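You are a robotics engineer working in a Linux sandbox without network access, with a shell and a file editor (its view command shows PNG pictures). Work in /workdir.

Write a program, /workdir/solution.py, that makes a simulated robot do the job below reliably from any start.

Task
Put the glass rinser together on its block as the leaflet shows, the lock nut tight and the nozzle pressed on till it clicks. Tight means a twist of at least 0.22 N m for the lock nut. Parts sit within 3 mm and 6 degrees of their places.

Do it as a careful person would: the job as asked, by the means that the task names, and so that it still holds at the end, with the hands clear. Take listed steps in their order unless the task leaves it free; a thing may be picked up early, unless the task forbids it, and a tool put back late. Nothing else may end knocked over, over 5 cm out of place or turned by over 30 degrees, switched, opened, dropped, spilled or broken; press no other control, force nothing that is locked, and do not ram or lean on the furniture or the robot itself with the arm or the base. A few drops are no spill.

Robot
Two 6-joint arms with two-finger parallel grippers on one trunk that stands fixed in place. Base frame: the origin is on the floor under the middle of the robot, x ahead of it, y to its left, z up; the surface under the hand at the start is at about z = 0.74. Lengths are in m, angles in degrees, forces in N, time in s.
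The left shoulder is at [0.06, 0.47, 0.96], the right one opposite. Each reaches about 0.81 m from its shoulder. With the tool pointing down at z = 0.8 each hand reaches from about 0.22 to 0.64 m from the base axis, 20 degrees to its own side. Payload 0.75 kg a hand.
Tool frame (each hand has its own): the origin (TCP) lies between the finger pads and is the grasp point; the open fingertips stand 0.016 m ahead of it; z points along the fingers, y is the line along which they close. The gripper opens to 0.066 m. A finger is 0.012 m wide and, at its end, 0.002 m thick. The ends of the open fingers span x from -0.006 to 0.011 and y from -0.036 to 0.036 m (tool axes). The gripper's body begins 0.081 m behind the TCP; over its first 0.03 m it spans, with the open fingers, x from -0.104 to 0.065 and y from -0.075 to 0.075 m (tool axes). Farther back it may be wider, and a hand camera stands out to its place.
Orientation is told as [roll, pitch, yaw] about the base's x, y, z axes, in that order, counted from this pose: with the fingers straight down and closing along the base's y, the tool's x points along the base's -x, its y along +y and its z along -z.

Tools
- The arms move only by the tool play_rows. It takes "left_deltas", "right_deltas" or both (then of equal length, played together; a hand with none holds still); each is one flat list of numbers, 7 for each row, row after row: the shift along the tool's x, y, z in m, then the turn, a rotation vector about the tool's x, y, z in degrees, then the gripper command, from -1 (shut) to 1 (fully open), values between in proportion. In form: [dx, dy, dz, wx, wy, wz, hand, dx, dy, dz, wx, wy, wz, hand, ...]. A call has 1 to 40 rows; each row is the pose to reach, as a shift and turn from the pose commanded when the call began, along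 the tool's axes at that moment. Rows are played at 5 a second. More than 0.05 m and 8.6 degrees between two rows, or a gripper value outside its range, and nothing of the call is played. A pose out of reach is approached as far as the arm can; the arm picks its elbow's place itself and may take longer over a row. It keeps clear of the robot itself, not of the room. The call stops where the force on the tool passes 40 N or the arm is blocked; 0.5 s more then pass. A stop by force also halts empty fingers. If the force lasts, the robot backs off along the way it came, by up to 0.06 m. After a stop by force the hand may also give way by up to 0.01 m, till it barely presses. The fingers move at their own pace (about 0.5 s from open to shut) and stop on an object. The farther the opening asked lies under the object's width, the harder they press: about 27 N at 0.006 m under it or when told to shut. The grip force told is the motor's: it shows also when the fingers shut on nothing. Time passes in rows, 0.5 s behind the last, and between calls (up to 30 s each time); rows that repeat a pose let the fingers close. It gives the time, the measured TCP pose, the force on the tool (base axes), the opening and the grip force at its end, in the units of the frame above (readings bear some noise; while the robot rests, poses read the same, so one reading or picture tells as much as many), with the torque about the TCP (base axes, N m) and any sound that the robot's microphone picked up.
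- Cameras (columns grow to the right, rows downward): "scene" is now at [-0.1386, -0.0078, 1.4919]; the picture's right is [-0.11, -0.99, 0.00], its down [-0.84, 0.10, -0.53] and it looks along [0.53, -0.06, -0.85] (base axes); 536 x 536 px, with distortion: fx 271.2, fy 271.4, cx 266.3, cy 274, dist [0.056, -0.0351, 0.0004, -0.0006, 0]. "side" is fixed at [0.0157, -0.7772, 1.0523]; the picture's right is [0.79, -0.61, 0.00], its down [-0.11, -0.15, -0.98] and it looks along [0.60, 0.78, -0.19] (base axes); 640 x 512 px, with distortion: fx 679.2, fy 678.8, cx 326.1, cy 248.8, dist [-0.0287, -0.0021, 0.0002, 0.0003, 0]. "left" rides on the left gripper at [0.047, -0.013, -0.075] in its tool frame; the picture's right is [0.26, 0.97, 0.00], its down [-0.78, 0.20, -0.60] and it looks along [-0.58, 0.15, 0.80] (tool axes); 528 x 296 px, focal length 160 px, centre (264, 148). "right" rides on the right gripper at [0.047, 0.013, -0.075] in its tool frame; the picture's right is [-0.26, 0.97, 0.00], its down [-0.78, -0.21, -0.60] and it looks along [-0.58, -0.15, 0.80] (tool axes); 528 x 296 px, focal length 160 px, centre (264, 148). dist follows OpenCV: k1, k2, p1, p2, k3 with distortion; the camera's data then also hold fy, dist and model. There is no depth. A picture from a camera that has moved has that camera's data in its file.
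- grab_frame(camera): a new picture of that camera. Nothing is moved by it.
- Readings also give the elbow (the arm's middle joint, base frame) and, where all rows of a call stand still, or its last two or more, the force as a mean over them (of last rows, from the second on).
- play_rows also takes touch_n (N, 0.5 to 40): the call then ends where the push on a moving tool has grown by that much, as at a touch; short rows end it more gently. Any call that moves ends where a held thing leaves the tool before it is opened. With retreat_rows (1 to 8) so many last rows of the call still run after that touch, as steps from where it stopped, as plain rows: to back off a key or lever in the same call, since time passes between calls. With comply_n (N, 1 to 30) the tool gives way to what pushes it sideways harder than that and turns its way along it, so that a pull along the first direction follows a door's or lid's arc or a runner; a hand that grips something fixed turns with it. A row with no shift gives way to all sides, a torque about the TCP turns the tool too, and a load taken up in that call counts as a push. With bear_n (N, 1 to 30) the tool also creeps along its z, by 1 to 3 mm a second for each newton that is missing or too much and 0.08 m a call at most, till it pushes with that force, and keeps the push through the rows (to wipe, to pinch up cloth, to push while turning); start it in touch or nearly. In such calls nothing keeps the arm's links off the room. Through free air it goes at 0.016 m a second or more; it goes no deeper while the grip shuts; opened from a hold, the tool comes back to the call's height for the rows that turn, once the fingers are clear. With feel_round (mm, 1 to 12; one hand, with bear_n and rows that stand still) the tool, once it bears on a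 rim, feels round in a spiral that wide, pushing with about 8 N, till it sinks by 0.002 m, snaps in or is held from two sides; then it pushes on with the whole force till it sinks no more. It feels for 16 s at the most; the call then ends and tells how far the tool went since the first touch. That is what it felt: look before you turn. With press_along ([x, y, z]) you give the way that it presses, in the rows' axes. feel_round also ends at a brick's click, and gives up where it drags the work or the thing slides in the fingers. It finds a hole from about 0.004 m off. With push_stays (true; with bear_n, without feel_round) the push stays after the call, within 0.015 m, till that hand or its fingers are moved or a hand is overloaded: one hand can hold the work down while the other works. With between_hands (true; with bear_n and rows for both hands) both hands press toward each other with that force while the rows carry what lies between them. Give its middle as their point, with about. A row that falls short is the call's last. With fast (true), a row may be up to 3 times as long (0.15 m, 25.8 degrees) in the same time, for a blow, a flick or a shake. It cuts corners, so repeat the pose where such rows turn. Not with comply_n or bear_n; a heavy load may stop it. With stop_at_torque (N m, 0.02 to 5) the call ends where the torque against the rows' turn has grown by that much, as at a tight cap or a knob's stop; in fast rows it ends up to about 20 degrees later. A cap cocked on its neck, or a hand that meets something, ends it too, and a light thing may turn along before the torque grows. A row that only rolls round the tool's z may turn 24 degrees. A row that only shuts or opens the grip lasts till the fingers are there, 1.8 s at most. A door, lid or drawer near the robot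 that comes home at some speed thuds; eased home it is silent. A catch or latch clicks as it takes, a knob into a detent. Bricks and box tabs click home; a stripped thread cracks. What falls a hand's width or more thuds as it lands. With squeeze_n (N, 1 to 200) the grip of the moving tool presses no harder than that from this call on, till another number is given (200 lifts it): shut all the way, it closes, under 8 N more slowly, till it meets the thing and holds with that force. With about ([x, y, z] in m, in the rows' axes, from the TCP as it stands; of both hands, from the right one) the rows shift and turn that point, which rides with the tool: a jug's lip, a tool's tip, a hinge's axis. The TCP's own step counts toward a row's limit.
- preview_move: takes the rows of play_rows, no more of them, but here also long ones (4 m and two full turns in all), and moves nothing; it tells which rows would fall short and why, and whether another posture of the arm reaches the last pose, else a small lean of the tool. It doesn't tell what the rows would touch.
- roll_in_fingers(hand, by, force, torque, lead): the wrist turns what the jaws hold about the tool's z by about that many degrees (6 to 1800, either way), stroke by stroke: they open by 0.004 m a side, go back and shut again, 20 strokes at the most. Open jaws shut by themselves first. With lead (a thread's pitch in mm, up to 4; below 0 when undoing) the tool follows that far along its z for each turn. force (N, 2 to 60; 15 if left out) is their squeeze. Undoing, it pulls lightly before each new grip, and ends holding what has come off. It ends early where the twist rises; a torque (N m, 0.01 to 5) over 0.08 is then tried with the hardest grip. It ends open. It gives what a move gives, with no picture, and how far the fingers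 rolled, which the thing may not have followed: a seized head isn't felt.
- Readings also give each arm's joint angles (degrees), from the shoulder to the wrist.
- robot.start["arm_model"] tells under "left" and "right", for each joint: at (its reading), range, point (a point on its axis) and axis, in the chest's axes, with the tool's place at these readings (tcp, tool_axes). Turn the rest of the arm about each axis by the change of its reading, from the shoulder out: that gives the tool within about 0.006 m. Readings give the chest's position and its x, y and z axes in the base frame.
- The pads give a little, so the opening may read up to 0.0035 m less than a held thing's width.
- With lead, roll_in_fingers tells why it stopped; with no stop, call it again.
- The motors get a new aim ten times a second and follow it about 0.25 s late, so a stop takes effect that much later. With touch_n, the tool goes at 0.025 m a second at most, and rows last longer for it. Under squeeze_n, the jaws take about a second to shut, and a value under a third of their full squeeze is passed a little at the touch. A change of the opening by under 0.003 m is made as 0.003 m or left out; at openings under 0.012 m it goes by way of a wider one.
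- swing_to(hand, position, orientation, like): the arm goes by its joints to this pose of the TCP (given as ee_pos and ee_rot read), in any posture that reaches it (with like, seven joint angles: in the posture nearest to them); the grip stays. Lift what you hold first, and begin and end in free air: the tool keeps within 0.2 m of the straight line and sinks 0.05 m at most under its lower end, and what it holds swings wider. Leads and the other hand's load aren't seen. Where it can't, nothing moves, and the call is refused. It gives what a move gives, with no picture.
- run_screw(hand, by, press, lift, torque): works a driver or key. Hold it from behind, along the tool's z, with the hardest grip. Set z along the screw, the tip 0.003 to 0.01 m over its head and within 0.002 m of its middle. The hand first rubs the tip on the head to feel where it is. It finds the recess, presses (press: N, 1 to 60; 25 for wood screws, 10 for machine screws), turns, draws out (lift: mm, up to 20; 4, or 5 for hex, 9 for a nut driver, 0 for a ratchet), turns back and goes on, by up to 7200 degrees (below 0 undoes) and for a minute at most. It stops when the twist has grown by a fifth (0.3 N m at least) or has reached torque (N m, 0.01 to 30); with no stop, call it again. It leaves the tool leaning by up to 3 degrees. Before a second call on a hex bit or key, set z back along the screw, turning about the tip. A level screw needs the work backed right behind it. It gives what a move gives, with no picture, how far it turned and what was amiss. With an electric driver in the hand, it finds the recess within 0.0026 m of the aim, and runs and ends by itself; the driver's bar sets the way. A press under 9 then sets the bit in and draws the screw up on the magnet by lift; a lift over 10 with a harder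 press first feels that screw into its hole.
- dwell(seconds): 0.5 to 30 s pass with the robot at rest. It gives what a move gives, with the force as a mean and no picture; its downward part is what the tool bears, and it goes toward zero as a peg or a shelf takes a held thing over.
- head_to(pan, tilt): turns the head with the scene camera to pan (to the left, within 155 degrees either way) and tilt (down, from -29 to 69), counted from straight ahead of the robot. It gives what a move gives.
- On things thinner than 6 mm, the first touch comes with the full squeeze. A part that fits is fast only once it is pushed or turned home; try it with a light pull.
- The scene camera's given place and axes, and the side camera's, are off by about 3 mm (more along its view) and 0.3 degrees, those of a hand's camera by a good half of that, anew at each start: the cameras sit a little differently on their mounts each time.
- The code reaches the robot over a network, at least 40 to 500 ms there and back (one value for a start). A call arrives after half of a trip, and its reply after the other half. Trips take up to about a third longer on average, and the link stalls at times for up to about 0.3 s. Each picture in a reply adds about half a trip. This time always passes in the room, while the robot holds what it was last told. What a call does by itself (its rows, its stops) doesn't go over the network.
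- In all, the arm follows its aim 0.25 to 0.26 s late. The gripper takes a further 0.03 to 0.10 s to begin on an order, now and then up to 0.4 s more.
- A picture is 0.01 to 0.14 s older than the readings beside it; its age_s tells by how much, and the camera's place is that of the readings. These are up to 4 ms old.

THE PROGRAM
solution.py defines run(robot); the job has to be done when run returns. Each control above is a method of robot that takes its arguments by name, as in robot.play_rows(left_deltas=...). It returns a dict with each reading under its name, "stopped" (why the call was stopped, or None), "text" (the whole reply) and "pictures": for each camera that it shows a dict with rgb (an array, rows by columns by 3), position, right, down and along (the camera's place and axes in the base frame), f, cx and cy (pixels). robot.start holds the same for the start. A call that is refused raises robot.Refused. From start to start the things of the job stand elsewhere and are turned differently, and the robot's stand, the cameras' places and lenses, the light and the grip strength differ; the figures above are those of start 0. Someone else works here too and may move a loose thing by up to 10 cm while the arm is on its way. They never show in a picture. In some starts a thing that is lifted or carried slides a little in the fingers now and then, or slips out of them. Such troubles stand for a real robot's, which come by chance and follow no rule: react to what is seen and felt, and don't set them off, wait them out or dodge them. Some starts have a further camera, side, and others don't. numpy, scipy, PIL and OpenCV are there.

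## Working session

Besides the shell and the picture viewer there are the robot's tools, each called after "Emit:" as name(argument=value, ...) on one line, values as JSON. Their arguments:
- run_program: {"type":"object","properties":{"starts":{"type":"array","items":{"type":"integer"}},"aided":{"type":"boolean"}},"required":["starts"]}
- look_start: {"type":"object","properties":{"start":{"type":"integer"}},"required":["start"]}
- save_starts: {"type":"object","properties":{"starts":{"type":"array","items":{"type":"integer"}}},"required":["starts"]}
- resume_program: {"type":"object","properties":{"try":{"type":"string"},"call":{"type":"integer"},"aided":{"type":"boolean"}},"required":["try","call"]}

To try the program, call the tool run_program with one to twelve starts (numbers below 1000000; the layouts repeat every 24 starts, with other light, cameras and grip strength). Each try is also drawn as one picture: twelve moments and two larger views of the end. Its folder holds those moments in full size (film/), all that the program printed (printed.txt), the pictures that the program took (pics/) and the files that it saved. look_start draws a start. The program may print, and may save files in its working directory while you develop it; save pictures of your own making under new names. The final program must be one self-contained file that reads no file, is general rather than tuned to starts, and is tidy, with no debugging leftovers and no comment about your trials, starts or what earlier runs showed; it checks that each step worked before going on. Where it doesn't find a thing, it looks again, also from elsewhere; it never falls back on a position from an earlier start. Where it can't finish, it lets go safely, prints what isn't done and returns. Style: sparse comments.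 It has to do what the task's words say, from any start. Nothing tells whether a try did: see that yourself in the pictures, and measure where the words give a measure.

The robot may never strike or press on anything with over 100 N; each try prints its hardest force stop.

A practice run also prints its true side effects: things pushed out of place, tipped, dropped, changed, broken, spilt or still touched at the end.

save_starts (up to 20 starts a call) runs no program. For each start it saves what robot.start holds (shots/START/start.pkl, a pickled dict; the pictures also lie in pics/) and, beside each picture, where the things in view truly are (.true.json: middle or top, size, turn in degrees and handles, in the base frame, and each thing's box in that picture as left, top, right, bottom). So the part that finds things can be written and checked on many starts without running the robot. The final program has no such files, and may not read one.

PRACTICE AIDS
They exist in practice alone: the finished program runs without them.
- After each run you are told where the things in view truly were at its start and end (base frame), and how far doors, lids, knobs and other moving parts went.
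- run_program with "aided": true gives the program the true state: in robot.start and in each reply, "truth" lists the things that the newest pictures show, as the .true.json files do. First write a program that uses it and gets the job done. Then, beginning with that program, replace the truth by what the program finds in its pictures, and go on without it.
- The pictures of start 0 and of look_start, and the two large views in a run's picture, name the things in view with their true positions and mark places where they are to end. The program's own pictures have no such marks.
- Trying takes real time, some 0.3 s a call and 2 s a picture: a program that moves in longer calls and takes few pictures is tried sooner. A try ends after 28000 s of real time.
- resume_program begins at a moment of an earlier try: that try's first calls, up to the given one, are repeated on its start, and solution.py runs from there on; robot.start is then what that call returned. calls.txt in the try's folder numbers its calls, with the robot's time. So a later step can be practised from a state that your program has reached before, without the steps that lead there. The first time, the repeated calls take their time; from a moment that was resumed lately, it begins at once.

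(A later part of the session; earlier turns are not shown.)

View /workdir/dev/m.png

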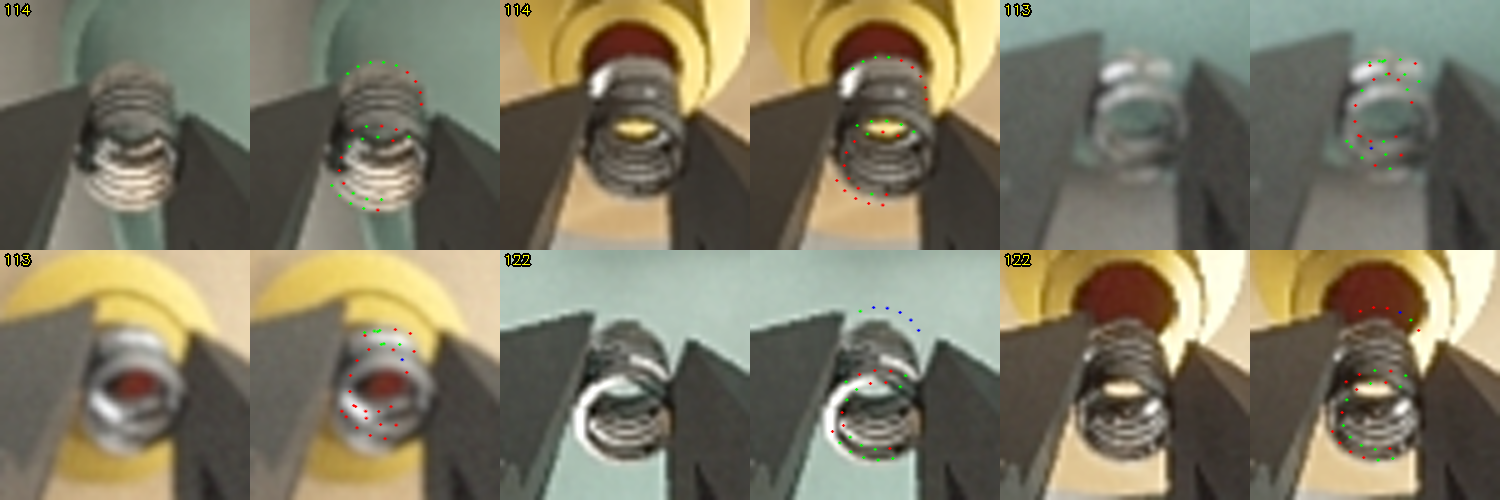

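```bash
cd /workdir; ls; ls src dev bak; wc -l src/*.py; cat dev/mk.py; cat dev/ed.py
```

```text
bak
dev
pics
runs
shots
solution.py
src
start0
bak:
028
040
045
050
051

dev:
a1.py
a2.py
a3.py
a4.py
a5.py
a6.py
a7.py
a8.py
b1.py
b10.py
b11.py
b12.py
b13.py
b14.py
b2.pkl
b2.py
b3.py
b4.pkl
b4.py
b5.py
b6.py
b7.py
b8.py
b9.py
blockyaw.py
boot.py
build.py
c1.py
c2.py
c3.py
c4.py
c5.py
c6.py
click.py
core.py
crops.py
d1.py
d2.py
d3.py
d4.py
d5.py
d6.py
d7.py
d8.py
d9.py
dishd.py
dishf.py
dishv.py
downs.py
ed.py
fit0.py
flats.py
insp.py
l.png
leaf.py
m.png
m1.png
m2.png
mask_left.png
mask_right.png
mk.py
mounts.pkl
moved.py
noz.py
noz2.py
noz3.py
nozf.py
nozh.py
nozv.py
o1.txt
o2.txt
pics.py
prev.py
relyaw.pkl
relyaw.py
seatev.py
seqs.py
slides.py
sprv.py
sum.py
t1.py
t2.py
t3.py
t4.py
t5.py
t6.py
tp.pkl
truths.py
util.py
yaws.py
zerr.py

src:
arm.py
devlog.py
devtail.py
exp1.py
exp10.py
exp11.py
exp12.py
exp13.py
exp14.py
exp15.py
exp16.py
exp17.py
exp18.py
exp19.py
exp2.py
exp20.py
exp21.py
exp22.py
exp23.py
exp24.py
exp3.py
exp4.py
exp5.py
exp6.py
exp7.py
exp8.py
exp9.py
grasp.py
job.py
kin.py
search.py
shapes.py
simplearm.py
vis.py
   146 src/arm.py
    33 src/devlog.py
    48 src/devtail.py
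    27 src/exp1.py
    15 src/exp10.py
    20 src/exp11.py
     7 src/exp12.py
    11 src/exp13.py
    21 src/exp14.py
    17 src/exp15.py
    15 src/exp16.py
    18 src/exp17.py
    23 src/exp18.py
    16 src/exp19.py
    28 src/exp2.py
    15 src/exp20.py
    18 src/exp21.py
    18 src/exp22.py
    16 src/exp23.py
     9 src/exp24.py
    28 src/exp3.py
    18 src/exp4.py
    14 src/exp5.py
   113 src/exp6.py
    25 src/exp7.py
   118 src/exp8.py
    36 src/exp9.py
   116 src/grasp.py
   677 src/job.py
   108 src/kin.py
   256 src/search.py
    59 src/shapes.py
    26 src/simplearm.py
   357 src/vis.py
  2472 total
import sys,pickle,base64
# mk.py [@run:tag] [until=tag] [+extra]
files='kin vis shapes search arm grasp devlog job devtail'.split()+[a[1:] for a in sys.argv[1:] if a[0]=='+']
s=''.join(open(f'/workdir/src/{f}.py').read() for f in files)
for a in sys.argv[1:]:
    if a[0]=='@':
        run,tag=a[1:].split(':'); b=pickle.load(open(f'/workdir/runs/{run}/states.pkl','rb'))[tag]
        s=s.replace('STATE = None','STATE = pickle.loads(base64.b64decode(%r))'%base64.b64encode(b)); print('resume',run,'call',pickle.loads(b)['call']+len(open(f'/workdir/runs/{run}/calls.txt').readlines())-len(pickle.load(open(f'/workdir/runs/{run}/log.pkl','rb')))+1)
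    if a.startswith('until='): s=s.replace('UNTIL = None','UNTIL = %r'%a[6:])
open('/workdir/solution.py','w').write(s); compile(s,'solution','exec')
def sub(f,a,b):
    f='/workdir/src/'+f+'.py'; s=open(f).read(); assert s.count(a)==1,(f,a,s.count(a)); open(f,'w').write(s.replace(a,b))
def redef(f,name,new):
    """replace a function or method by name"""
    import re
    f='/workdir/src/'+f+'.py'; L=open(f).read().split('\n'); i=[k for k,l in enumerate(L) if re.match(r'\s*def %s\('%name,l)]; assert len(i)==1,(name,i); i=i[0]
    ind=len(L[i])-len(L[i].lstrip()); j=i+1
    while j<len(L) and (not L[j].strip() or len(L[j])-len(L[j].lstrip())>ind): j+=1
    while not L[j-1].strip(): j-=1
    if not new:
        while j<len(L)-1 and not L[j].strip(): j+=1
    open(f,'w').write('\n'.join(L[:i]+(new.strip('\n').split('\n') if new else [])+L[j:]))
```

```bash
cd /workdir/src; sed -n 1,420p job.py
```

```text
# ---------------------------------------------------------------- the job
# Where a hand looks from its tray's middle (forward, outward), from how far, with what turn and lean.
TRAY_LOOKS = [(-0.14, 0.13, 0.2, 0, 0), (-0.04, 0.15, 0.18, -35, 0), (-0.04, 0.04, 0.22, -10, 15),
              (0, 0, 0.17, 20, 0), (-0.1, -0.02, 0.17, 45, 0)]
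# Close looks at a part: turn, lean, and how far aside from the arm's own bearing the hand leans.
CLOSE_LOOKS = [(0, 25, -40), (0, 25, 40), (0, 0, 0)]
# Where a part is tried while it catches, in mm.
NUDGES = [(0, 0), (0, 1.8), (1.8, 0), (-1.8, 0), (0, -1.8)]
NUT_SEAT, PITCH, TIGHT, FLAT = 67 * MM, 2 * MM, 0.22, 36 * DEG


class Stuck(Exception):
    """The job cannot go on."""


class Job:
    def __init__(self, robot):
        self.robot, self.bench = robot, Bench()
        self.arms = {hand: Arm(robot, hand) for hand in SIDE}
        self.arm, self.held, self.stack_views = self.arms['left'], None, []
        self.hold, self.home, self.bore, self.tries, self.block_lost = None, None, 0.0, 0, False

    # ------------------------------------------------------------ moving and looking
    def look(self, camera=None):
        camera = camera or self.arm.hand
        picture = self.robot.grab_frame(camera=camera)['pictures'][camera]
        return View(camera, picture, {hand: (arm.linkage, arm.q, arm.width) for hand, arm in self.arms.items()})

    def lifted(self, T, height):
        """The pose raised till the hand and its load are over that height, and drawn back into reach."""
        points = gripper(self.arm.opening) + ([apply(self.held.pose, self.held.shape.skin)] if self.held else [])
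        T = shifted(T, UP * max(height - apply(T, np.vstack(points))[:, 2].min(), 0))
        while stretch(self.arm.hand, T) > REACH + 6 * MM:
            T = shifted(T, 2 * MM * unit(shoulder(self.arm.hand) - T[:3, 3] + HAND * T[:3, 2]) * [1, 1, 0])
        return T

    def rise(self):
        T = self.arm.target
        self.arm.move(self.lifted(T, self.bench.ceiling(T[:3, 3], T[:3, 3]) + 0.012), speed=0.06)

    def travel(self, goal):
        arm = self.arm
        height = self.bench.ceiling(arm.target[:3, 3], goal[:3, 3]) + 0.02
        up, over = self.lifted(arm.target, height), self.lifted(goal, height)
        first, last = arm.linkage.readings(up), arm.linkage.readings(over)
        t = np.linspace(0, 1, int(max(np.linalg.norm((over - up)[:3, 3]) / 0.027, abs(last - first).max() / 5 / DEG)) + 3)
        way = [self.lifted(frame(arm.linkage.tool(first + s * (last - first))[:3, :3], (up + s * (over - up))[:3, 3]), height)
               for s in (3 * t ** 2 - 2 * t ** 3)[1:]]
        arm.follow(eased(arm.target, up, 0.15) + way + eased(over, goal, 0.1))

    def look_at(self, p, distance, turn=0, lean=0, aside=0):
        hand = self.arm.hand
        T = facing(hand, p, distance, turn * DEG * SIDE[hand], lean * DEG, bearing(hand, p) + aside * DEG)
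        self.travel(self.lifted(T, self.bench.ceiling(p, T[:3, 3]) + 0.02))
        return self.look()

    def rest_pose(self, hand):
        return tool_pose([0.33, 0.47 * SIDE[hand], 0.93], 0)

    def park(self):
        self.travel(self.rest_pose(self.arm.hand))

    def use(self, hand):
        if hand != self.arm.hand:
            self.park()
            self.arm, self.stack_views = self.arms[hand], []

    def nearer_hand(self, p):
        return 'left' if p[1] > 0 else 'right'

    def survey(self):
        bench, views = self.bench, []
        for hand, arm in self.arms.items():
            arm.swing(self.rest_pose(hand))
        self.robot.head_to(pan=(0, 12, -12)[self.tries % 3], tilt=52 - 2 * self.tries)
        if not bench.lay_out(self.look('scene')):
            raise Mishap('the trays and the block were not found')
        for hand in ('right', 'left'):
            self.use(hand)
            views += [self.look_at(bench[hand + ' tray'].pose[:3, 3] + [x, y * SIDE[hand], 0], far, turn + 7 * self.tries, lean)
                      for x, y, far, turn, lean in TRAY_LOOKS]
            views += [self.look_at(bench['block'].middle, 0.15, -25, 10), self.look_at(STATION, 0.13, 50)]
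            bench.hue(views[-1], 'teal')
        quality = bench.calibrate(views)
        say('calibrated', np.array(quality) * 100, *[np.degrees(a.linkage.offsets.value) for a in self.arms.values()])  # dev
        if min(quality) < 0.6:
            for arm in self.arms.values():
                arm.linkage = Linkage(arm.hand, arm.linkage.told_mount)
            raise Mishap('the hand cameras do not agree with the arms')
        for name in COLOURS:
            if name in PARTS:
                hand = PARTS[name].hand
                side = SIDE[hand] * (BENCH[:, 1] - bench['block'].middle[1]) > -0.07
                bench.find(name, [view for view in views if view.name == hand], side, 0.4)
                report(bench, name)  # dev
        marks = [t for t in bench if t.name not in ('leaflet', 'spring', 'nozzle', 'plunger', 'star')]
        for mark in marks:
            mark.put(mark.pose, [4 * MM, 4 * MM, 0, 0, 0, 2 * DEG])
        unknowns = [u for arm in self.arms.values() for u in (arm.linkage.offsets, arm.linkage.foot_error)]
        adjust(list(product(views, marks)), unknowns + [mark.motion for mark in marks], (2, 1.5, 1.2), bench)
        self.home = bench['block'].pose[:3, 3]

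    def recheck(self, views, but):
        """Keep up with loose parts that have been moved."""
        bench = self.bench
        for name in COLOURS:
            if name != but and name not in bench.stack and name in bench.things:
                shown = [view for view in views if Sighting(view, bench[name], bench).share > 0.7]
                place = bench[name].middle
                if shown and near(place, 0.15, bench[but].middle) and bench.fit(bench[name], shown) < least_edges(name):
                    bench.find(name, views, near(place, 0.13), 0.5)
                    say('  moved?', name); report(bench, name)  # dev

    def inspect(self, name):
        """Look at a part from close by, where it was last seen."""
        place = self.bench[name].middle
        far = 0.08 + 1.3 * SHAPES[name].radius
        views = [self.look_at(place, far, turn + 10 * self.tries, lean, aside) for turn, lean, aside in CLOSE_LOOKS]
        found = self.bench.find(name, views, near(place, 0.025), 0.42)
        report(self.bench, name)  # dev
        if found:
            self.recheck(views, name)
        elif not self.bench.find(name, views, near(place, 0.15), 0.42):
            self.search(name, place)
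        return found

    def search(self, name, place):
        """Look over the table from other places, the nearest first."""
        spots = [np.array([x, y, TABLE]) for x in (0.3, 0.42, 0.54) for y in np.arange(-0.5, 0.51, 0.2)]
        for spot in sorted(spots, key=lambda p: np.linalg.norm(p - place + [0.04, 0, 0])):
            self.use(self.nearer_hand(spot))
            views = [self.look_at(spot, 0.17, turn + 10 * self.tries) for turn in (-30, 30)]
            found = self.bench.find(name, views, near(spot, 0.22), 0.5)
            say('  search', spot * 1e3); report(self.bench, name)  # dev
            if found:
                return
        raise Stuck(f'the {name} is nowhere to be seen')

    def hand_for(self, name, usual):
        if name not in self.bench.things or near(shoulder(usual), 0.62, self.bench[name].middle):
            return usual
        return self.nearer_hand(self.bench[name].middle)

    def approach(self, name, hand):
        """Find a loose thing with the hand that is to take it."""
        for _ in range(5):
            if name not in self.bench.things:
                self.search(name, self.bench[hand + ' tray'].middle)
            self.use(self.hand_for(name, hand))
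            if self.inspect(name):
                return
        raise Mishap(f'the {name} was not found')

    # ------------------------------------------------------------ the block
    def fetch_block(self):
        """Spread the fingers in the block's pocket, and draw it to where both hands reach straight down on it."""
        for _ in range(4):
            self.approach('block', self.nearer_hand(self.home))
            arm, start = self.arm, self.bench['block'].pose[:3, 3]
            if near(STATION, 0.014, start):
                return
            corner = np.array([STATION[0], start[1], TABLE])
            way = np.vstack([np.linspace(start, corner, 20), np.linspace(corner, STATION, 10)])
            loose = [t for t in self.bench if t.name in PARTS and near(t.middle, t.shape.radius + 0.067, way).any()]
            if loose:
                self.pick(loose[0].name)
                self.set_aside()
                continue
            inside = facing(arm.hand, start + UP * 0.038, 8 * MM) @ frame(p=[-3 * MM, 0, 0])
            arm.opening = 0.008
            self.travel(shifted(inside, UP * 0.02))
            arm.move(inside, speed=0.04)
            arm.grip(0.022, squeeze_n=200)
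            say('  spread', arm.width / MM, arm.reply[arm.hand + '_finger_force'], arm.miss(TIP) / MM)  # dev
            arm.move(shifted(inside, corner - start), shifted(inside, STATION - start), speed=0.08)
            say('  drawn', arm.width / MM, arm.reply[arm.hand + '_finger_force'], arm.miss(TIP) / MM)  # dev
            arm.move(shifted(arm.target, -arm.miss(TIP) * [1, 1, 0]), speed=0.04)
            arm.move(arm.pose, speed=0.04)
            arm.grip(0)
            self.rise()
            arm.opening = OPEN
            self.bench['block'].put(shifted(self.bench['block'].pose, STATION - start))
        raise Mishap('the block does not come along')

    def shove(self, end):
        """Push the block by its side, between the open fingers, and see where it has got to."""
        start = self.axis
        way = unit(end - start)
        poses = [facing(self.arm.hand, p + UP * 0.016, TIP[2], lean=23 * DEG, yaw=np.arctan2(way[1], way[0]))
                 for p in (start - 0.068 * way, start - 0.055 * way, end - 0.038 * way, end - 0.09 * way)]
        self.travel(poses[0])
        self.arm.move(*poses[1:], speed=0.04)
        self.shift_stack(end - start)
        self.view_stack()
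        self.follow_stack()
        say('  shoved', end * 1e3, off(self.bench['dish']), tr('block'))  # dev

    def return_block(self):
        corner = np.array([self.axis[0], self.home[1], TABLE])
        if near(STATION, 0.03, self.axis) and not near(corner, 0.012, self.axis):
            self.use('right' if corner[1] > self.axis[1] else 'left')
            self.shove(corner)
        if not near(self.home, 0.03, self.axis):
            self.use(self.nearer_hand(self.home))
            self.shove(self.home)
        if not near(self.home, 0.04, self.axis):
            raise Mishap('the block is not back in its place')

    # ------------------------------------------------------------ carrying
    def pick(self, name):
        part, bench = PARTS[name], self.bench
        if not (self.over_stack(name, 0.02) and bench[name].pose[2, 3] > TABLE + 0.02):
            self.approach(name, part.hand)
        arm, thing = self.arm, bench[name]
        if name == 'spring' and not upright(thing.pose) and thing.pose[:2, 2] @ (thing.middle - shoulder(arm.hand))[:2] > 0:
            thing.put(thing.pose @ frame(rot_y(np.pi), UP * thing.shape.height))
        hold, arm.opening = best_hold(arm, thing, bench, (1.5 - 0.5 * (self.tries % 4)) * MM)
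        self.travel(shifted(thing.pose @ hold, UP * 0.025))
        edges = bench.fit(thing, [self.look()], 2 * MM, rise=0)
        say('  over', name, edges, off(thing))  # dev
        if edges < least_edges(name):
            raise Mishap(f'the {name} has been moved')
        goal = thing.pose @ hold
        arm.settle(goal, TIP, MM, UP * 0.008, tries=6)
        if name == 'boot' and upright(thing.pose):
            self.feel_flats(thing, 0.3)
            goal, hold = arm.target, inverse(thing.pose) @ arm.target
        edges = bench.fit(thing, [self.look()], 2 * MM, rise=0)
        say('  at', name, edges, off(thing))  # dev
        arm.grip(0, squeeze_n=part.squeeze)
        say('  grip', arm.width / MM, arm.reply[arm.hand + '_finger_force'])  # dev
        if not 0.75 * part.width - 1.5 < arm.width / MM < part.width + 2.5:
            raise Mishap(f'the {name} is not in the fingers')
        missed = apply(inverse(arm.pose), apply(thing.pose @ hold, PAD)) - PAD
        thing.put(shifted(inverse(hold), missed * [1, 0, 1]))
        thing.hand, self.held, arm.snapped = arm.hand, thing, False
        arm.move(shifted(goal, UP * 0.025), speed=0.05)
        self.hold = thing.pose
        self.check_hold(1.5 * MM)
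        self.hold = thing.pose

    @property
    def holding(self):
        return self.held and self.arm.opening == 0 and self.arm.width / MM > 0.6 * PARTS[self.held.name].width - 1

    @property
    def well_held(self):
        return fit_to_mount(self.arm, self.held.name, inverse(self.held.pose), 6)

    def fit_hold(self, view, aside, slide, pivot):
        """Fit the held part to the view, allowing it to have moved by about this much between the pads."""
        thing, down, dish = self.held, -self.arm.pose[2], self.held.name == 'dish'
        turns = {'ball': (0, 0, 0), 'dish': (4, 3, 0), 'star': (1, 2 * pivot, 2)}.get(thing.name, (1, pivot, 0))
        aside += 2.5 * MM * dish
        thing.put(self.hold, [aside, (1.2 if dish else 0.4) * MM, slide, *np.radians(turns)], frame(rot_y(np.arctan2(down[0], down[2])), PAD))
        moves = grid((2 * aside, 0.6 * MM), 0, (2 * slide, MM), (8 * DEG * dish, 0.7 * DEG), (2 * turns[1] * DEG, 2 * DEG), 0)
        thing.motion.value = moves[sweep(thing, [view], moves, self.bench).argmax()]
        adjust([(view, thing)], [thing.motion], (3, 2, 1.5, 1.2), self.bench)
        edges = agreement(thing, [view], self.bench)
        say('  in hand', thing.motion.value * np.r_[[1e3] * 3, [57.3] * 3], edges, off(thing, view))  # dev
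        return edges, thing.pose

    def check_hold(self, aside=0.5 * MM):
        """See how the part lies in the fingers."""
        view = self.look()
        if not self.holding:
            raise Mishap(f'the {self.held.name} has slipped out')
        edges, pose = self.fit_hold(view, aside, MM, 1.5 if COLOURS[self.held.name] == 'steel' else 3)
        if edges < 0.5:
            better, moved = self.fit_hold(view, MM, 5 * MM, 13)
            if better > edges + 0.17:
                self.hold = pose = moved
        self.held.put(pose)

    def let_go(self):
        arm, thing = self.arm, self.held
        if thing:
            thing.hand, self.held = None, None
            thing.put(arm.pose @ thing.pose)
        if arm.opening == 0:
            arm.grip(np.clip(arm.width + 0.01, 0.014, OPEN))
        self.rise()
        arm.opening = OPEN

    def set_aside(self):
        """Put the part down on the free table: upright if the hold allows it, else with its top toward the arm."""
        arm, thing = self.arm, self.held
        others = self.bench.obstacles(thing)
        spot = max((np.array([0.34, y * SIDE[arm.hand], TABLE]) for y in (0.17, 0.21, 0.25, 0.29, 0.33)),
                   key=lambda p: min(np.linalg.norm((others - p)[:, :2], axis=1).min(), 0.06))
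        tilt = 0 if slant(inverse(thing.pose)) < 40 * DEG or thing.name not in LYING else LYING[thing.name] * DEG
        poses = [frame(rot_z(bearing(arm.hand, spot)) @ rot_y(-tilt) @ rot_z(yaw), spot) @ inverse(thing.pose)
                 for yaw in np.arange(0, 360, 5) * DEG]
        T = min(poses, key=lambda T: strain(arm, T) + slant(T) / DEG)
        T = shifted(T, UP * (TABLE + MM - apply(T, np.vstack(gripper(arm.width) + [apply(thing.pose, thing.shape.skin)]))[:, 2].min()))
        self.travel(shifted(T, UP * 0.01))
        arm.move(T, speed=0.03)
        self.let_go()

    # ------------------------------------------------------------ the stack
    @property
    def axis(self):
        """Where the stack stands on the table."""
        name = [name for name in ('block', 'body', 'dish') if name in self.bench.stack][-1]
        return np.r_[self.bench[name].pose[:2, 3], TABLE]

    def over_stack(self, name, within):
        return name in self.bench.things and near(self.axis, within, self.bench[name].middle)

    def view_stack(self):
        """Look down on the stack from two places."""
        T = self.lifted(facing(self.arm.hand, self.axis, 0), max(self.bench.ceiling(self.axis, self.axis), TABLE + 0.07) + 0.02)
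        self.stack_views = []
        for ahead in (0.038, 0):
            self.travel(self.lifted(T @ frame(p=[-ahead, 0, 0]), 0))
            self.stack_views.append(self.look())

    def shift_stack(self, by):
        for name in self.bench.stack:
            self.bench[name].put(shifted(self.bench[name].pose, by))

    def shown(self, thing):
        return max(Sighting(view, thing, self.bench).share for view in self.stack_views)

    def follow_block(self):
        """Move the whole stack to where its widest part is seen."""
        widest = self.bench['dish' if 'dish' in self.bench.stack else 'block']
        if self.shown(widest) > 0.3:
            pose = widest.pose
            for span in (28 * MM, 4 * MM):
                edges = self.bench.fit(widest, self.stack_views, span, 0)
            place = widest.pose[:3, 3]
            widest.put(pose)
            say('  widest', edges, (place - pose[:3, 3]) / MM)  # dev
            self.block_lost = edges < least_edges(widest.name) or len(self.bench.stack) == 1 and not near(STATION, 0.02, place)
            if self.block_lost:
                raise Mishap('the block has been moved')
            self.shift_stack(place - pose[:3, 3])

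    def follow_stack(self):
        """Bring the places of the mounted parts up to date."""
        bench = self.bench
        self.follow_block()
        for thing in [bench[name] for name in bench.stack if name not in ('ball', 'spring')]:
            if self.shown(thing) > 0.15:
                pose = thing.pose
                edges = bench.fit(thing, self.stack_views, 3 * MM, 0, 3 * DEG * (thing.name in ('plunger', 'star')))
                thing.put(thing.pose if edges > 0.35 else pose)
                say('  stack', thing.name, edges, off(thing))  # dev
        if bench.stack == ['block']:
            bench.turn(bench['block'], self.stack_views)
        if 'star' in bench.stack:
            # The star hides the plunger, but shows how it leans.
            pivot = self.axis + UP * 0.068
            lean = unit(bench['star'].middle - pivot)
            bench['plunger'].put(frame(rot(np.cross(UP, lean)), pivot - 8 * MM * lean))

    def bore_redness(self):
        mouth = apply(self.bench['body'].pose, grid((3 * MM, MM), (3 * MM, MM), 0) + UP * 0.049)
        red, green, _ = np.mean([np.log(sample(view.rgb, view.project(mouth)) / self.bench.whites[view.name] + 6)
                                 for view in self.stack_views], (0, 1))
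        say('  bore', float(red - green), 'before', float(self.bore))  # dev
        return red - green

    def fit_on_stack(self, thing):
        """Fit a part from its seat upward, also askew. Gives how well its edges agree where they do so best."""
        part, seat, fits = PARTS[thing.name], thing.pose, []
        askew = (22 if thing.name in ('seal', 'washer') else 4) * DEG
        for tilt in [np.zeros(3)] + [rot_z(k * np.pi / 3)[:, 0] * askew for k in range(6)]:
            for rise in (0, *np.arange(4, part.entry - part.seat + 3, 3)):
                thing.put(shifted(seat, UP * rise * MM) @ frame(rot(tilt)))
                edges = self.bench.fit(thing, self.stack_views, (6 if rise else 2.5) * MM, 1.5 * MM, 3 * DEG + askew / 4 * any(tilt))
                fits.append((edges - 0.08 * (rise > 0), thing.pose))
            edges, pose = max(fits, key=lambda fit: fit[0])
            if edges > 0.6:
                break
        thing.put(pose)
        say('  SEATED?', thing.name, fits[0][0], edges, 'tint', self.bench.tint(thing, self.stack_views), 'high', (pose - seat)[2, 3] / MM, off(thing))  # dev
        return edges

    def seated(self, name):
        """Whether the part is to be seen in its place. If it hangs higher up on the stack, it is noted there."""
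        bench, part = self.bench, PARTS[name]
        self.view_stack()
        last_seen = bench[name]
        seat = apply(bench[part.on].pose, UP * (TABLE + part.seat * MM - bench[part.on].pose[2, 3]))
        turn = heading((last_seen if name == 'star' else bench[part.on]).pose)
        thing = bench.things[name] = Thing(name, SHAPES[name], frame(rot_z(turn), seat))
        if name in ('ball', 'spring'):
            seen = fitting = (self.bore_redness() - self.bore) * (1 if name == 'ball' else -1) > 0.12
        else:
            edges = self.fit_on_stack(thing)
            seen, fitting = edges > 0.33 and (name == 'star' or bench.tint(thing, self.stack_views) > 0.35), edges > 0.42
        if seen and fitting and thing.pose[2, 3] < seat[2] + 3.5 * MM:
            thing.put(frame(thing.pose[:3, :3] if name == 'star' else rot_z(turn), [*thing.middle[:2], seat[2]]))
            bench.stack.append(name)
        elif not seen:
            bench.things[name] = last_seen
            self.lose(last_seen)
        self.follow_stack()
        if bench.stack[-1] == name and name in ('body', 'ball'):
            self.bore = self.bore_redness()
        return name in bench.stack

    def lose(self, thing):
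        """Expect the part on the table, under where it was last."""
        thing.put(frame(p=[*thing.middle[:2], TABLE]))

    def stir(self, at, start, end):
        """Go down in small circles, which works a part off the steps in the shank, the pocket and its own hole."""
        t = np.linspace(0, 1, 31)[1:]
        circles = np.c_[2 * np.cos(10 * np.pi * t), 2 * np.sin(10 * np.pi * t), 6 * np.sin(4 * np.pi * t) * (self.held.name in HEXAGONS)]
        circles *= np.clip(8 * np.minimum(t, 1 - t), 0, 1)[:, None]
        self.arm.follow([at(start + s * (end - 2.5 - start), *circle) for s, circle in zip(t, circles)], rest=0)

    def goes_in(self, entry):
        """Lead the held part down from the pose in which it meets the stack. If it catches, come back up."""
        arm, thing = self.arm, self.held
        hold, depths = inverse(thing.pose), PARTS[thing.name].depths
```

```bash
cd /workdir/src; sed -n 420,680p job.py; cat devlog.py devtail.py
```

```text
        hold, depths = inverse(thing.pose), PARTS[thing.name].depths
        # Once the boot is on, shaking or bumping the plunger would turn it.
        gently = 'boot' in self.bench.stack

        def at(depth, x=0, y=0, turn=0):
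            return entry @ frame(rot_z(turn * DEG), np.array([x, y, -depth]) * MM) @ hold

        arm.settle(at(-4.5 if gently else -2.5), thing.pose[:3, 3], 0.65 * MM, UP * 0.006, tries=8)
        arm.move(at(depths[0]), speed=0.02)
        for start, end in zip(depths, depths[1:]):
            if not gently:
                self.stir(at, start, end)
            arm.move(at(end), speed=0.015 if gently else 0.008)
            self.check_hold()
            short = (arm.pose @ thing.pose - entry)[2, 3] / MM + end
            say('  down', end, 'short', short, arm.miss(PAD) / MM, arm.reply[arm.hand + '_contact_force'], tr(thing.name), tr(PARTS[thing.name].on))  # dev
            if short > 2.3 + 0.2 * end + 0.4 * self.tries or gently and tipped(thing.pose, hold):
                say('CAUGHT', thing.name)  # dev
                arm.move(at(-7), speed=0.03)
                self.check_hold()
                return False
        return True

    def insert(self):
        arm, thing, bench = self.arm, self.held, self.bench
        base, entry = bench[PARTS[thing.name].on], TABLE + PARTS[thing.name].entry * MM

        def on_axis(z):
            return apply(base.pose, UP * (z - base.pose[2, 3]))

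        def at(z):
            return frame(turn, on_axis(z)) @ inverse(thing.pose)

        def awkward():
            return tipped(thing.pose, hold) and (strain(arm, at(entry)) == np.inf or not self.well_held)

        # With its flats in line with the nut's, the boot would be pressed into the nut; crosswise it stays on top.
        yaws = np.arange(0, 360, 10) * DEG
        if thing.name == 'boot':
            yaws = heading(bench['nut'].pose) + np.arange(0.5, 10) * FLAT
        if thing.name == 'body':
            yaws = heading(base.pose) + (np.arange(0, 360, 60) + (0, 8, -8, 20, -20)[self.tries % 5]) * DEG
        turn, hold = setting(arm, thing.pose, on_axis(entry), yaws)[0], inverse(thing.pose)
        top = max(entry, base.pose[2, 3] + base.shape.height)
        self.travel(self.lifted(at(top), bench.ceiling(base.middle, base.middle) + 0.012))
        self.check_hold()
        if awkward():
            raise Mishap(f'the {thing.name} has turned in the fingers')
        arm.move(at(top + 0.01), speed=0.06)
        self.check_hold()
        if top > entry + 5 * MM:
            arm.settle(at(top + 2.5 * MM), thing.pose[:3, 3], MM, UP * 0.006)
        self.trial(frame(turn, on_axis(entry)))  # dev
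        for x, y in NUDGES:
            if self.goes_in(frame(turn, on_axis(entry) + rot_z(self.tries) @ [x * MM, y * MM, 0])):
                return
            if awkward():
                break
        raise Mishap(f'the {thing.name} catches on the {base.name}')

    def mount(self, name):
        if self.held:
            self.set_aside()
        if name in self.bench.stack:
            return
        if self.block_lost and name == 'body':
            self.fetch_block()
        self.use(PARTS[name].hand)
        if name != 'nozzle' and self.tries and self.over_stack(name, 0.07) and self.seated(name):
            return
        self.use(self.hand_for(name, PARTS[name].hand))
        if self.tries or not self.stack_views:
            self.view_stack()
            self.follow_stack()
        self.pick(name)
        if not self.well_held:
            raise Mishap(f'the {name} has to be taken anew')
        self.keep(name + '_held')  # dev
        self.insert()
        if name == 'nozzle':
            return self.click()
        self.let_go()
        if not self.seated(name):
            raise Mishap(f'the {name} is not in its place')

    # ------------------------------------------------------------ nut and nozzle
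    def straddle(self, p, roll, opening, within):
        """Bring the fingertips down on both sides of p, with the wrist at this roll."""
        arm = self.arm
        arm.opening = opening
        arm.roll(roll - arm.goal[5], 110 * DEG)
        arm.settle(tool_pose(p + UP * TIP[2], bearing(arm.hand, p) - roll), TIP * UP, within, UP * 0.008)

    def grip_nut(self, roll):
        arm, nut = self.arm, self.bench['nut']
        arm.grip(0.058)
        arm.roll(roll - arm.goal[5], 110 * DEG)
        edges = self.bench.fit(nut, [self.look()], 4 * MM, 0.3 * MM)
        say('  nut', edges, off(nut))  # dev
        p = nut.pose[:3, 3]
        self.straddle(np.r_[p[:2], max(p[2], TABLE + NUT_SEAT) + 2.5 * MM], roll, 0.058, 0.8 * MM)
        arm.grip(0, squeeze_n=200)
        if not 0.033 < arm.width < 0.0385:
            raise Mishap('the nut is not in the fingers')

    def over_nut(self):
        p = self.bench['nut'].pose[:3, 3]
        self.travel(tool_pose(p + UP * (TIP[2] + 8 * MM), bearing(self.arm.hand, p)))

    def screw(self):
        self.use('left')
        arm, nut, idle = self.arm, self.bench['nut'], []
        self.over_nut()
        for _ in range(10):
            self.grip_nut(-150 * DEG)
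            arm.roll(300 * DEG, 45 * DEG, stop_at_torque=0.15)
            stiff = arm.reply['stopped'] or arm.twist > np.median(idle or [0.2]) + 0.15
            say('  stroke', arm.q[5] / DEG, arm.twist, arm.width / MM, arm.reply['stopped'])  # dev
            idle += [] if stiff else [arm.twist]
            sunk = min(PITCH * (arm.q[5] / DEG + 150) / 360, nut.pose[2, 3] - TABLE - NUT_SEAT)
            nut.put(shifted(nut.pose, -UP * sunk))
            if stiff:
                self.recover()
                self.over_nut()
                if self.tighten(np.median(idle or [0.1])):
                    self.let_go()
                    nut.put(shifted(nut.pose, UP * (TABLE + NUT_SEAT - nut.pose[2, 3])))
                    self.stack_views = []
                    return
        raise Mishap('the nut does not get tight')

    def tighten(self, idle):
        """Turn in small steps, bearing down so that the block does not turn along. Gives whether the nut is tight."""
        arm, twists, tight = self.arm, [0], False
        self.grip_nut(-110 * DEG)
        arm.press(5, 10, 15)
        while not tight and len(twists) < (35 if max(twists) > 0.15 else 20):
            arm.roll((1.5 if max(twists) > 0.12 else 4) * DEG, 10 * DEG)
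            twists.append(arm.twist - idle)
            tight = min(twists[-3:]) > 1.4 * TIGHT or sum(twists[-8:]) / 8 > 1.25 * TIGHT
        self.look(); say('  twists', np.array(twists) * 100, 'idle', idle, tr('nut'), tr('body'), tr('block'))  # dev
        arm.roll(-DEG, 10 * DEG)
        arm.press(10, 0, -3)
        return tight

    def feel_flats(self, thing, give):
        """Find the flats of a ten-sided ring that gives so many mm for each N, and turn the fingers square to them."""
        arm, opening, headings, widths = self.arm, self.arm.opening, [], []
        arm.relax()
        for step in (-2.5, 1, 1, 1, 1, 1):
            arm.roll(step * FLAT / 6, 30 * DEG)
            arm.grip(0, squeeze_n=7)
            if abs(arm.width / MM + 2 - PARTS[thing.name].width) > 5:
                raise Mishap(f'the {thing.name} is not in the fingers')
            headings.append(np.arctan2(arm.pose[1, 1], arm.pose[0, 1]))
            widths.append(arm.width / MM + give * arm.reply[arm.hand + '_finger_force'])
            arm.grip(opening)
        wave = np.mean((np.mean(widths) - widths) * np.exp(2j * np.pi * np.array(headings) / FLAT))
        flats = np.angle(wave) * FLAT / (2 * np.pi)
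        self.look(); say('  flats', thing.name, np.array(widths), abs(wave), 'err', wrap(flats / DEG - TRUTH.get(thing.name, {'yaw': 0})['yaw'] + 18, 36), arm.miss(TIP) / MM)  # dev
        thing.put(frame(rot_z(flats), thing.pose[:3, 3]))
        arm.roll((headings[-1] - flats) % FLAT - FLAT, 30 * DEG)

    def feel_nut(self):
        self.use('left')
        self.over_nut()
        self.straddle(self.bench['nut'].pose[:3, 3] + UP * 4.5 * MM, 0, 0.05, MM)
        self.feel_flats(self.bench['nut'], 0.05)
        self.let_go()

    def click(self):
        """The plunger gives way to a slow push, so push briskly."""
        arm, nozzle = self.arm, self.held
        seat, hold = self.axis + UP * PARTS['nozzle'].seat * MM, inverse(nozzle.pose)
        home = shifted(arm.target, seat - apply(arm.target, nozzle.pose[:3, 3]))
        self.keep('click')  # dev
        arm.move(shifted(home, UP * 4 * MM), speed=0.015)
        for force in (12.5, 15, 18, 21, 25):
            try:
                arm.follow([home], -UP * force)
                say('  press', force, arm.miss(PAD) / MM, arm.reply[arm.hand + '_contact_force'], tr('nozzle'), tr('plunger'), tr('boot'))  # dev
                arm.move(shifted(home, UP * min(arm.pose[2, 3] - home[2, 3] + 2 * MM, 4 * MM)), speed=0.01)
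            finally:
                if arm.snapped:
                    self.bench.stack.append('nozzle')
                    self.let_go()
            if arm.snapped:
                return
            self.check_hold()
            if tipped(nozzle.pose, hold):
                break
        raise Mishap('the nozzle does not click')

    def check_rinser(self):
        self.view_stack()
        self.follow_stack()
        for name in ('star', 'nozzle'):
            thing, seat = self.bench[name], self.axis + UP * PARTS[name].seat * MM
            thing.put(frame(rot_z(heading(thing.pose)), seat))
            if self.fit_on_stack(thing) < least_edges(name) or np.linalg.norm(thing.pose[:3, 3] - seat) > 6 * MM:
                raise Mishap(f'the {name} is not in its place')

    # ------------------------------------------------------------ the whole
    def recover(self):
        """Get clear after a mishap, with the part if it is still held."""
        thing = self.held
        if self.holding:
            self.rise()
        else:
            self.let_go()
            if thing:
                self.lose(thing)
        self.arm.swing(shifted(self.arm.target, UP * 0.008))

    def attempt(self, step, *arguments):
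        for self.tries in range(7):
            try:
                if self.tries:
                    self.recover()
                return step(*arguments)
            except (Mishap, self.robot.Refused) as mishap:
                reason = str(mishap)
                say('MISHAP', reason)  # dev
        raise Stuck(reason)

    def steps(self):
        yield 'find the parts', self.survey
        yield 'bring the block within reach', self.fetch_block
        for name in PARTS:
            yield f'fit the {name}', self.mount, name
            if name == 'nut':
                yield 'tighten the nut', self.screw
                yield 'feel the flats of the nut', self.feel_nut
        yield 'put the block back', self.return_block
        yield 'check the rinser', self.check_rinser

    def leave(self):
        if self.held:
            self.set_aside()
        self.let_go()
        self.park()


def run(robot):
    job = Job(robot)
    todo = list(job.steps())
    todo = job.resume(todo)  # dev
    try:
        while todo:
            job.keep(todo[0][0])  # dev
            job.attempt(*todo[0][1:])
            todo.pop(0)
    except Stuck as reason:
        print(f'Stopped: {reason}. Not done: ' + ', '.join(step[0] for step in todo))
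    try:
        job.attempt(job.leave)
    except Stuck as reason:
        print(f'The hand is not parked: {reason}')

import pickle, time, base64, traceback
STATE = None
LINES = []
def say(*a):
    LINES.append(' '.join(np.array2string(np.asarray(x, float), precision=1, suppress_small=True, max_line_width=200) if isinstance(x, np.ndarray) else '%.4g' % x if isinstance(x, float) else str(x) for x in a))
def fmt(T): return '%s tilt %s' % ((T[:3, 3] * 1e3).round(1), np.degrees(np.arcsin(np.clip(T[:2, 2], -1, 1))).round(1))
NAMES={'holding block':'block','valve body':'body','valve ball':'ball','valve spring':'spring','plunger':'plunger','rubber seal':'seal','drip dish':'dish','fibre washer':'washer','lock nut':'nut','rubber boot':'boot','press star':'star','spray nozzle':'nozzle'}
TRUTH = {}
def tpose(n):
    t=TRUTH[n]; return frame(rot_z(np.radians(t['yaw']+90*(n[:4]=='tray'))),[*t['centre'][:2],t['foot_top_z'][0]])
def tr(n):
    t=TRUTH.get(n); return '<%s %s %s t%s y%s>'%(n,[round(v*1e3) for v in t['centre']],[round(v*1e3) for v in t['foot_top_z']],t['tilt'],t['yaw']) if t else ''
class Logged:
    def __init__(s, robot):
        s.r = robot; s.start = robot.start; s.Refused = robot.Refused; s.log = [('start', {}, s.strip(robot.start), {})]; s.note = {}; s.t0 = time.time(); s.states = {}
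    def strip(s, r):
        for t in r.get('truth',[]):
            n='tray'+'LR'[t['centre'][1]<0] if t['name']=='parts tray' else NAMES.get(t['name'])
            if n: TRUTH[n]=t
        d = {k: v for k, v in r.items() if k not in ('pictures',)}
        d['pictures'] = {c: {k: v for k, v in p.items() if k != 'rgb'} for c, p in r.get('pictures', {}).items()}
        return d
    def __getattr__(s, n):
        f = getattr(s.r, n)
        def g(**k):
            r = f(**k); s.note['wall'] = time.time() - s.t0; s.log.append((n, k, s.strip(r), dict(s.note)))
            for l in r.get('text', '').split('\n'):
                if not l.startswith(('left_', 'right_', 'left j', 'right j', 'chest', 'head', 'time', 'taken', 'stops so')) and l: say('   !', len(s.log) - 1, l)
            return r
        return g
    def save(s):
        pickle.dump(s.log, open('log.pkl', 'wb')); pickle.dump(s.states, open('states.pkl', 'wb')); open('dev.txt', 'w').write('\n'.join(LINES) + '\nwall %d sim %s\n' % (time.time() - s.t0, [e[2]['time_s'] for e in s.log if 'time_s' in e[2]][-1]))

# dev tail
def off(t, view=None):
    P = t.placed(view) if view else t.pose; T = TRUTH.get(t.name)
    if not T: return ''
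    m = apply(P, UP * t.shape.height / 2 + [.0045 * (t.name == 'star'), 0, 0]); s = 'at %s err %s tilt %.0f/%s' % (np.round(np.array(T['centre']) * 1e3).astype(int), ((m - T['centre']) * 1e3).round(1), np.degrees(np.arccos(np.clip(P[2, 2], -1, 1))), T['tilt'])
    return s + (' yawerr %.0f' % wrap(heading(P) / DEG - T['yaw'], 60) if t.name in HEXAGONS else '')
def report(b, n):
    say('  found' if n in b.things else '  NOT found', n, off(b[n]) if n in b.things else tr(n), *['%d,%d%s' % (e * 100, c * 100, '' if upright(t.pose) else 'L') for e, c, t in sorted(b.tried, key=lambda x: -x[0] ** 2 * x[1])[:3]])
def _keep(s, tag):
    tag = tag.replace('fit the ', '').replace(' ', '_'); s.robot.note['tag'] = tag; b = s.bench
    while tag in s.robot.states: tag += '+'
    s.robot.states[tag] = pickle.dumps(dict(call=len(s.robot.log) - 1, tag=tag, things={t.name: (t.pose, t.hand) for t in b}, whites=b.whites, stack=b.stack, hand=s.arm.hand, truth=TRUTH,
        job={k: v for k, v in s.__dict__.items() if k not in ('robot', 'bench', 'arms', 'arm', 'held', 'stack_views')},
        arms={h: dict(d={k: v for k, v in a.__dict__.items() if k not in ('robot', 'linkage')}, m=a.linkage.told_mount, v=[a.linkage.offsets.value, a.linkage.foot_error.value, a.linkage.mount_error.value]) for h, a in s.arms.items()}))
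    say('STATE', tag, len(s.robot.log) - 1, 't', s.arm.reply['time_s']); s.robot.save()
    if tag == UNTIL: raise SystemExit
def _restore(s, S):
    b = s.bench; TRUTH.update(S['truth'])
    for h, d in S['arms'].items():
        a = s.arms[h]; a.__dict__.update(d['d']); a.linkage = l = Linkage(h, d['m']); l.offsets.value, l.foot_error.value, l.mount_error.value = d['v']
    for n, (P, h) in S['things'].items():
        t = b.things[n] = Thing(n, SHAPES.get(n, LEAFLET if n == 'leaflet' else TRAY), P, h)
        if h: s.held = t
    b.whites, b.stack, s.arm = S['whites'], S['stack'], s.arms[S['hand']]; s.__dict__.update(S['job'])
def _resume(s, todo):
    global JOB
    JOB = s
    if not STATE: return todo
    _restore(s, STATE); tag = STATE['tag'].rstrip('+').replace('_held', '').replace('click', 'nozzle')
    if STATE['tag'].rstrip('+').endswith('_held'):
        pick, held = s.pick, s.held; s.held = None; s.stack_views = [None]
        def once(name): s.held = held; del s.pick
        s.pick = once; s.hand_for = lambda name, usual: (s.__dict__.pop('hand_for'), s.arm.hand)[1]
    return todo[[t[0].replace('fit the ', '').replace(' ', '_') for t in todo].index(tag):]
Job.keep, Job.resume, Job.trial = _keep, _resume, lambda *a: None
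if STATE:
    def _arm(s, robot, hand): s.robot, s.hand, s.snapped = robot, hand, False
    Arm.__init__ = _arm
UNTIL = None
_run = run
def run(robot):
    robot = Logged(robot)
    try:
        _run(robot)
    except SystemExit: pass
    except Exception: say(traceback.format_exc()); print('CRASH')
    finally: robot.save()
```

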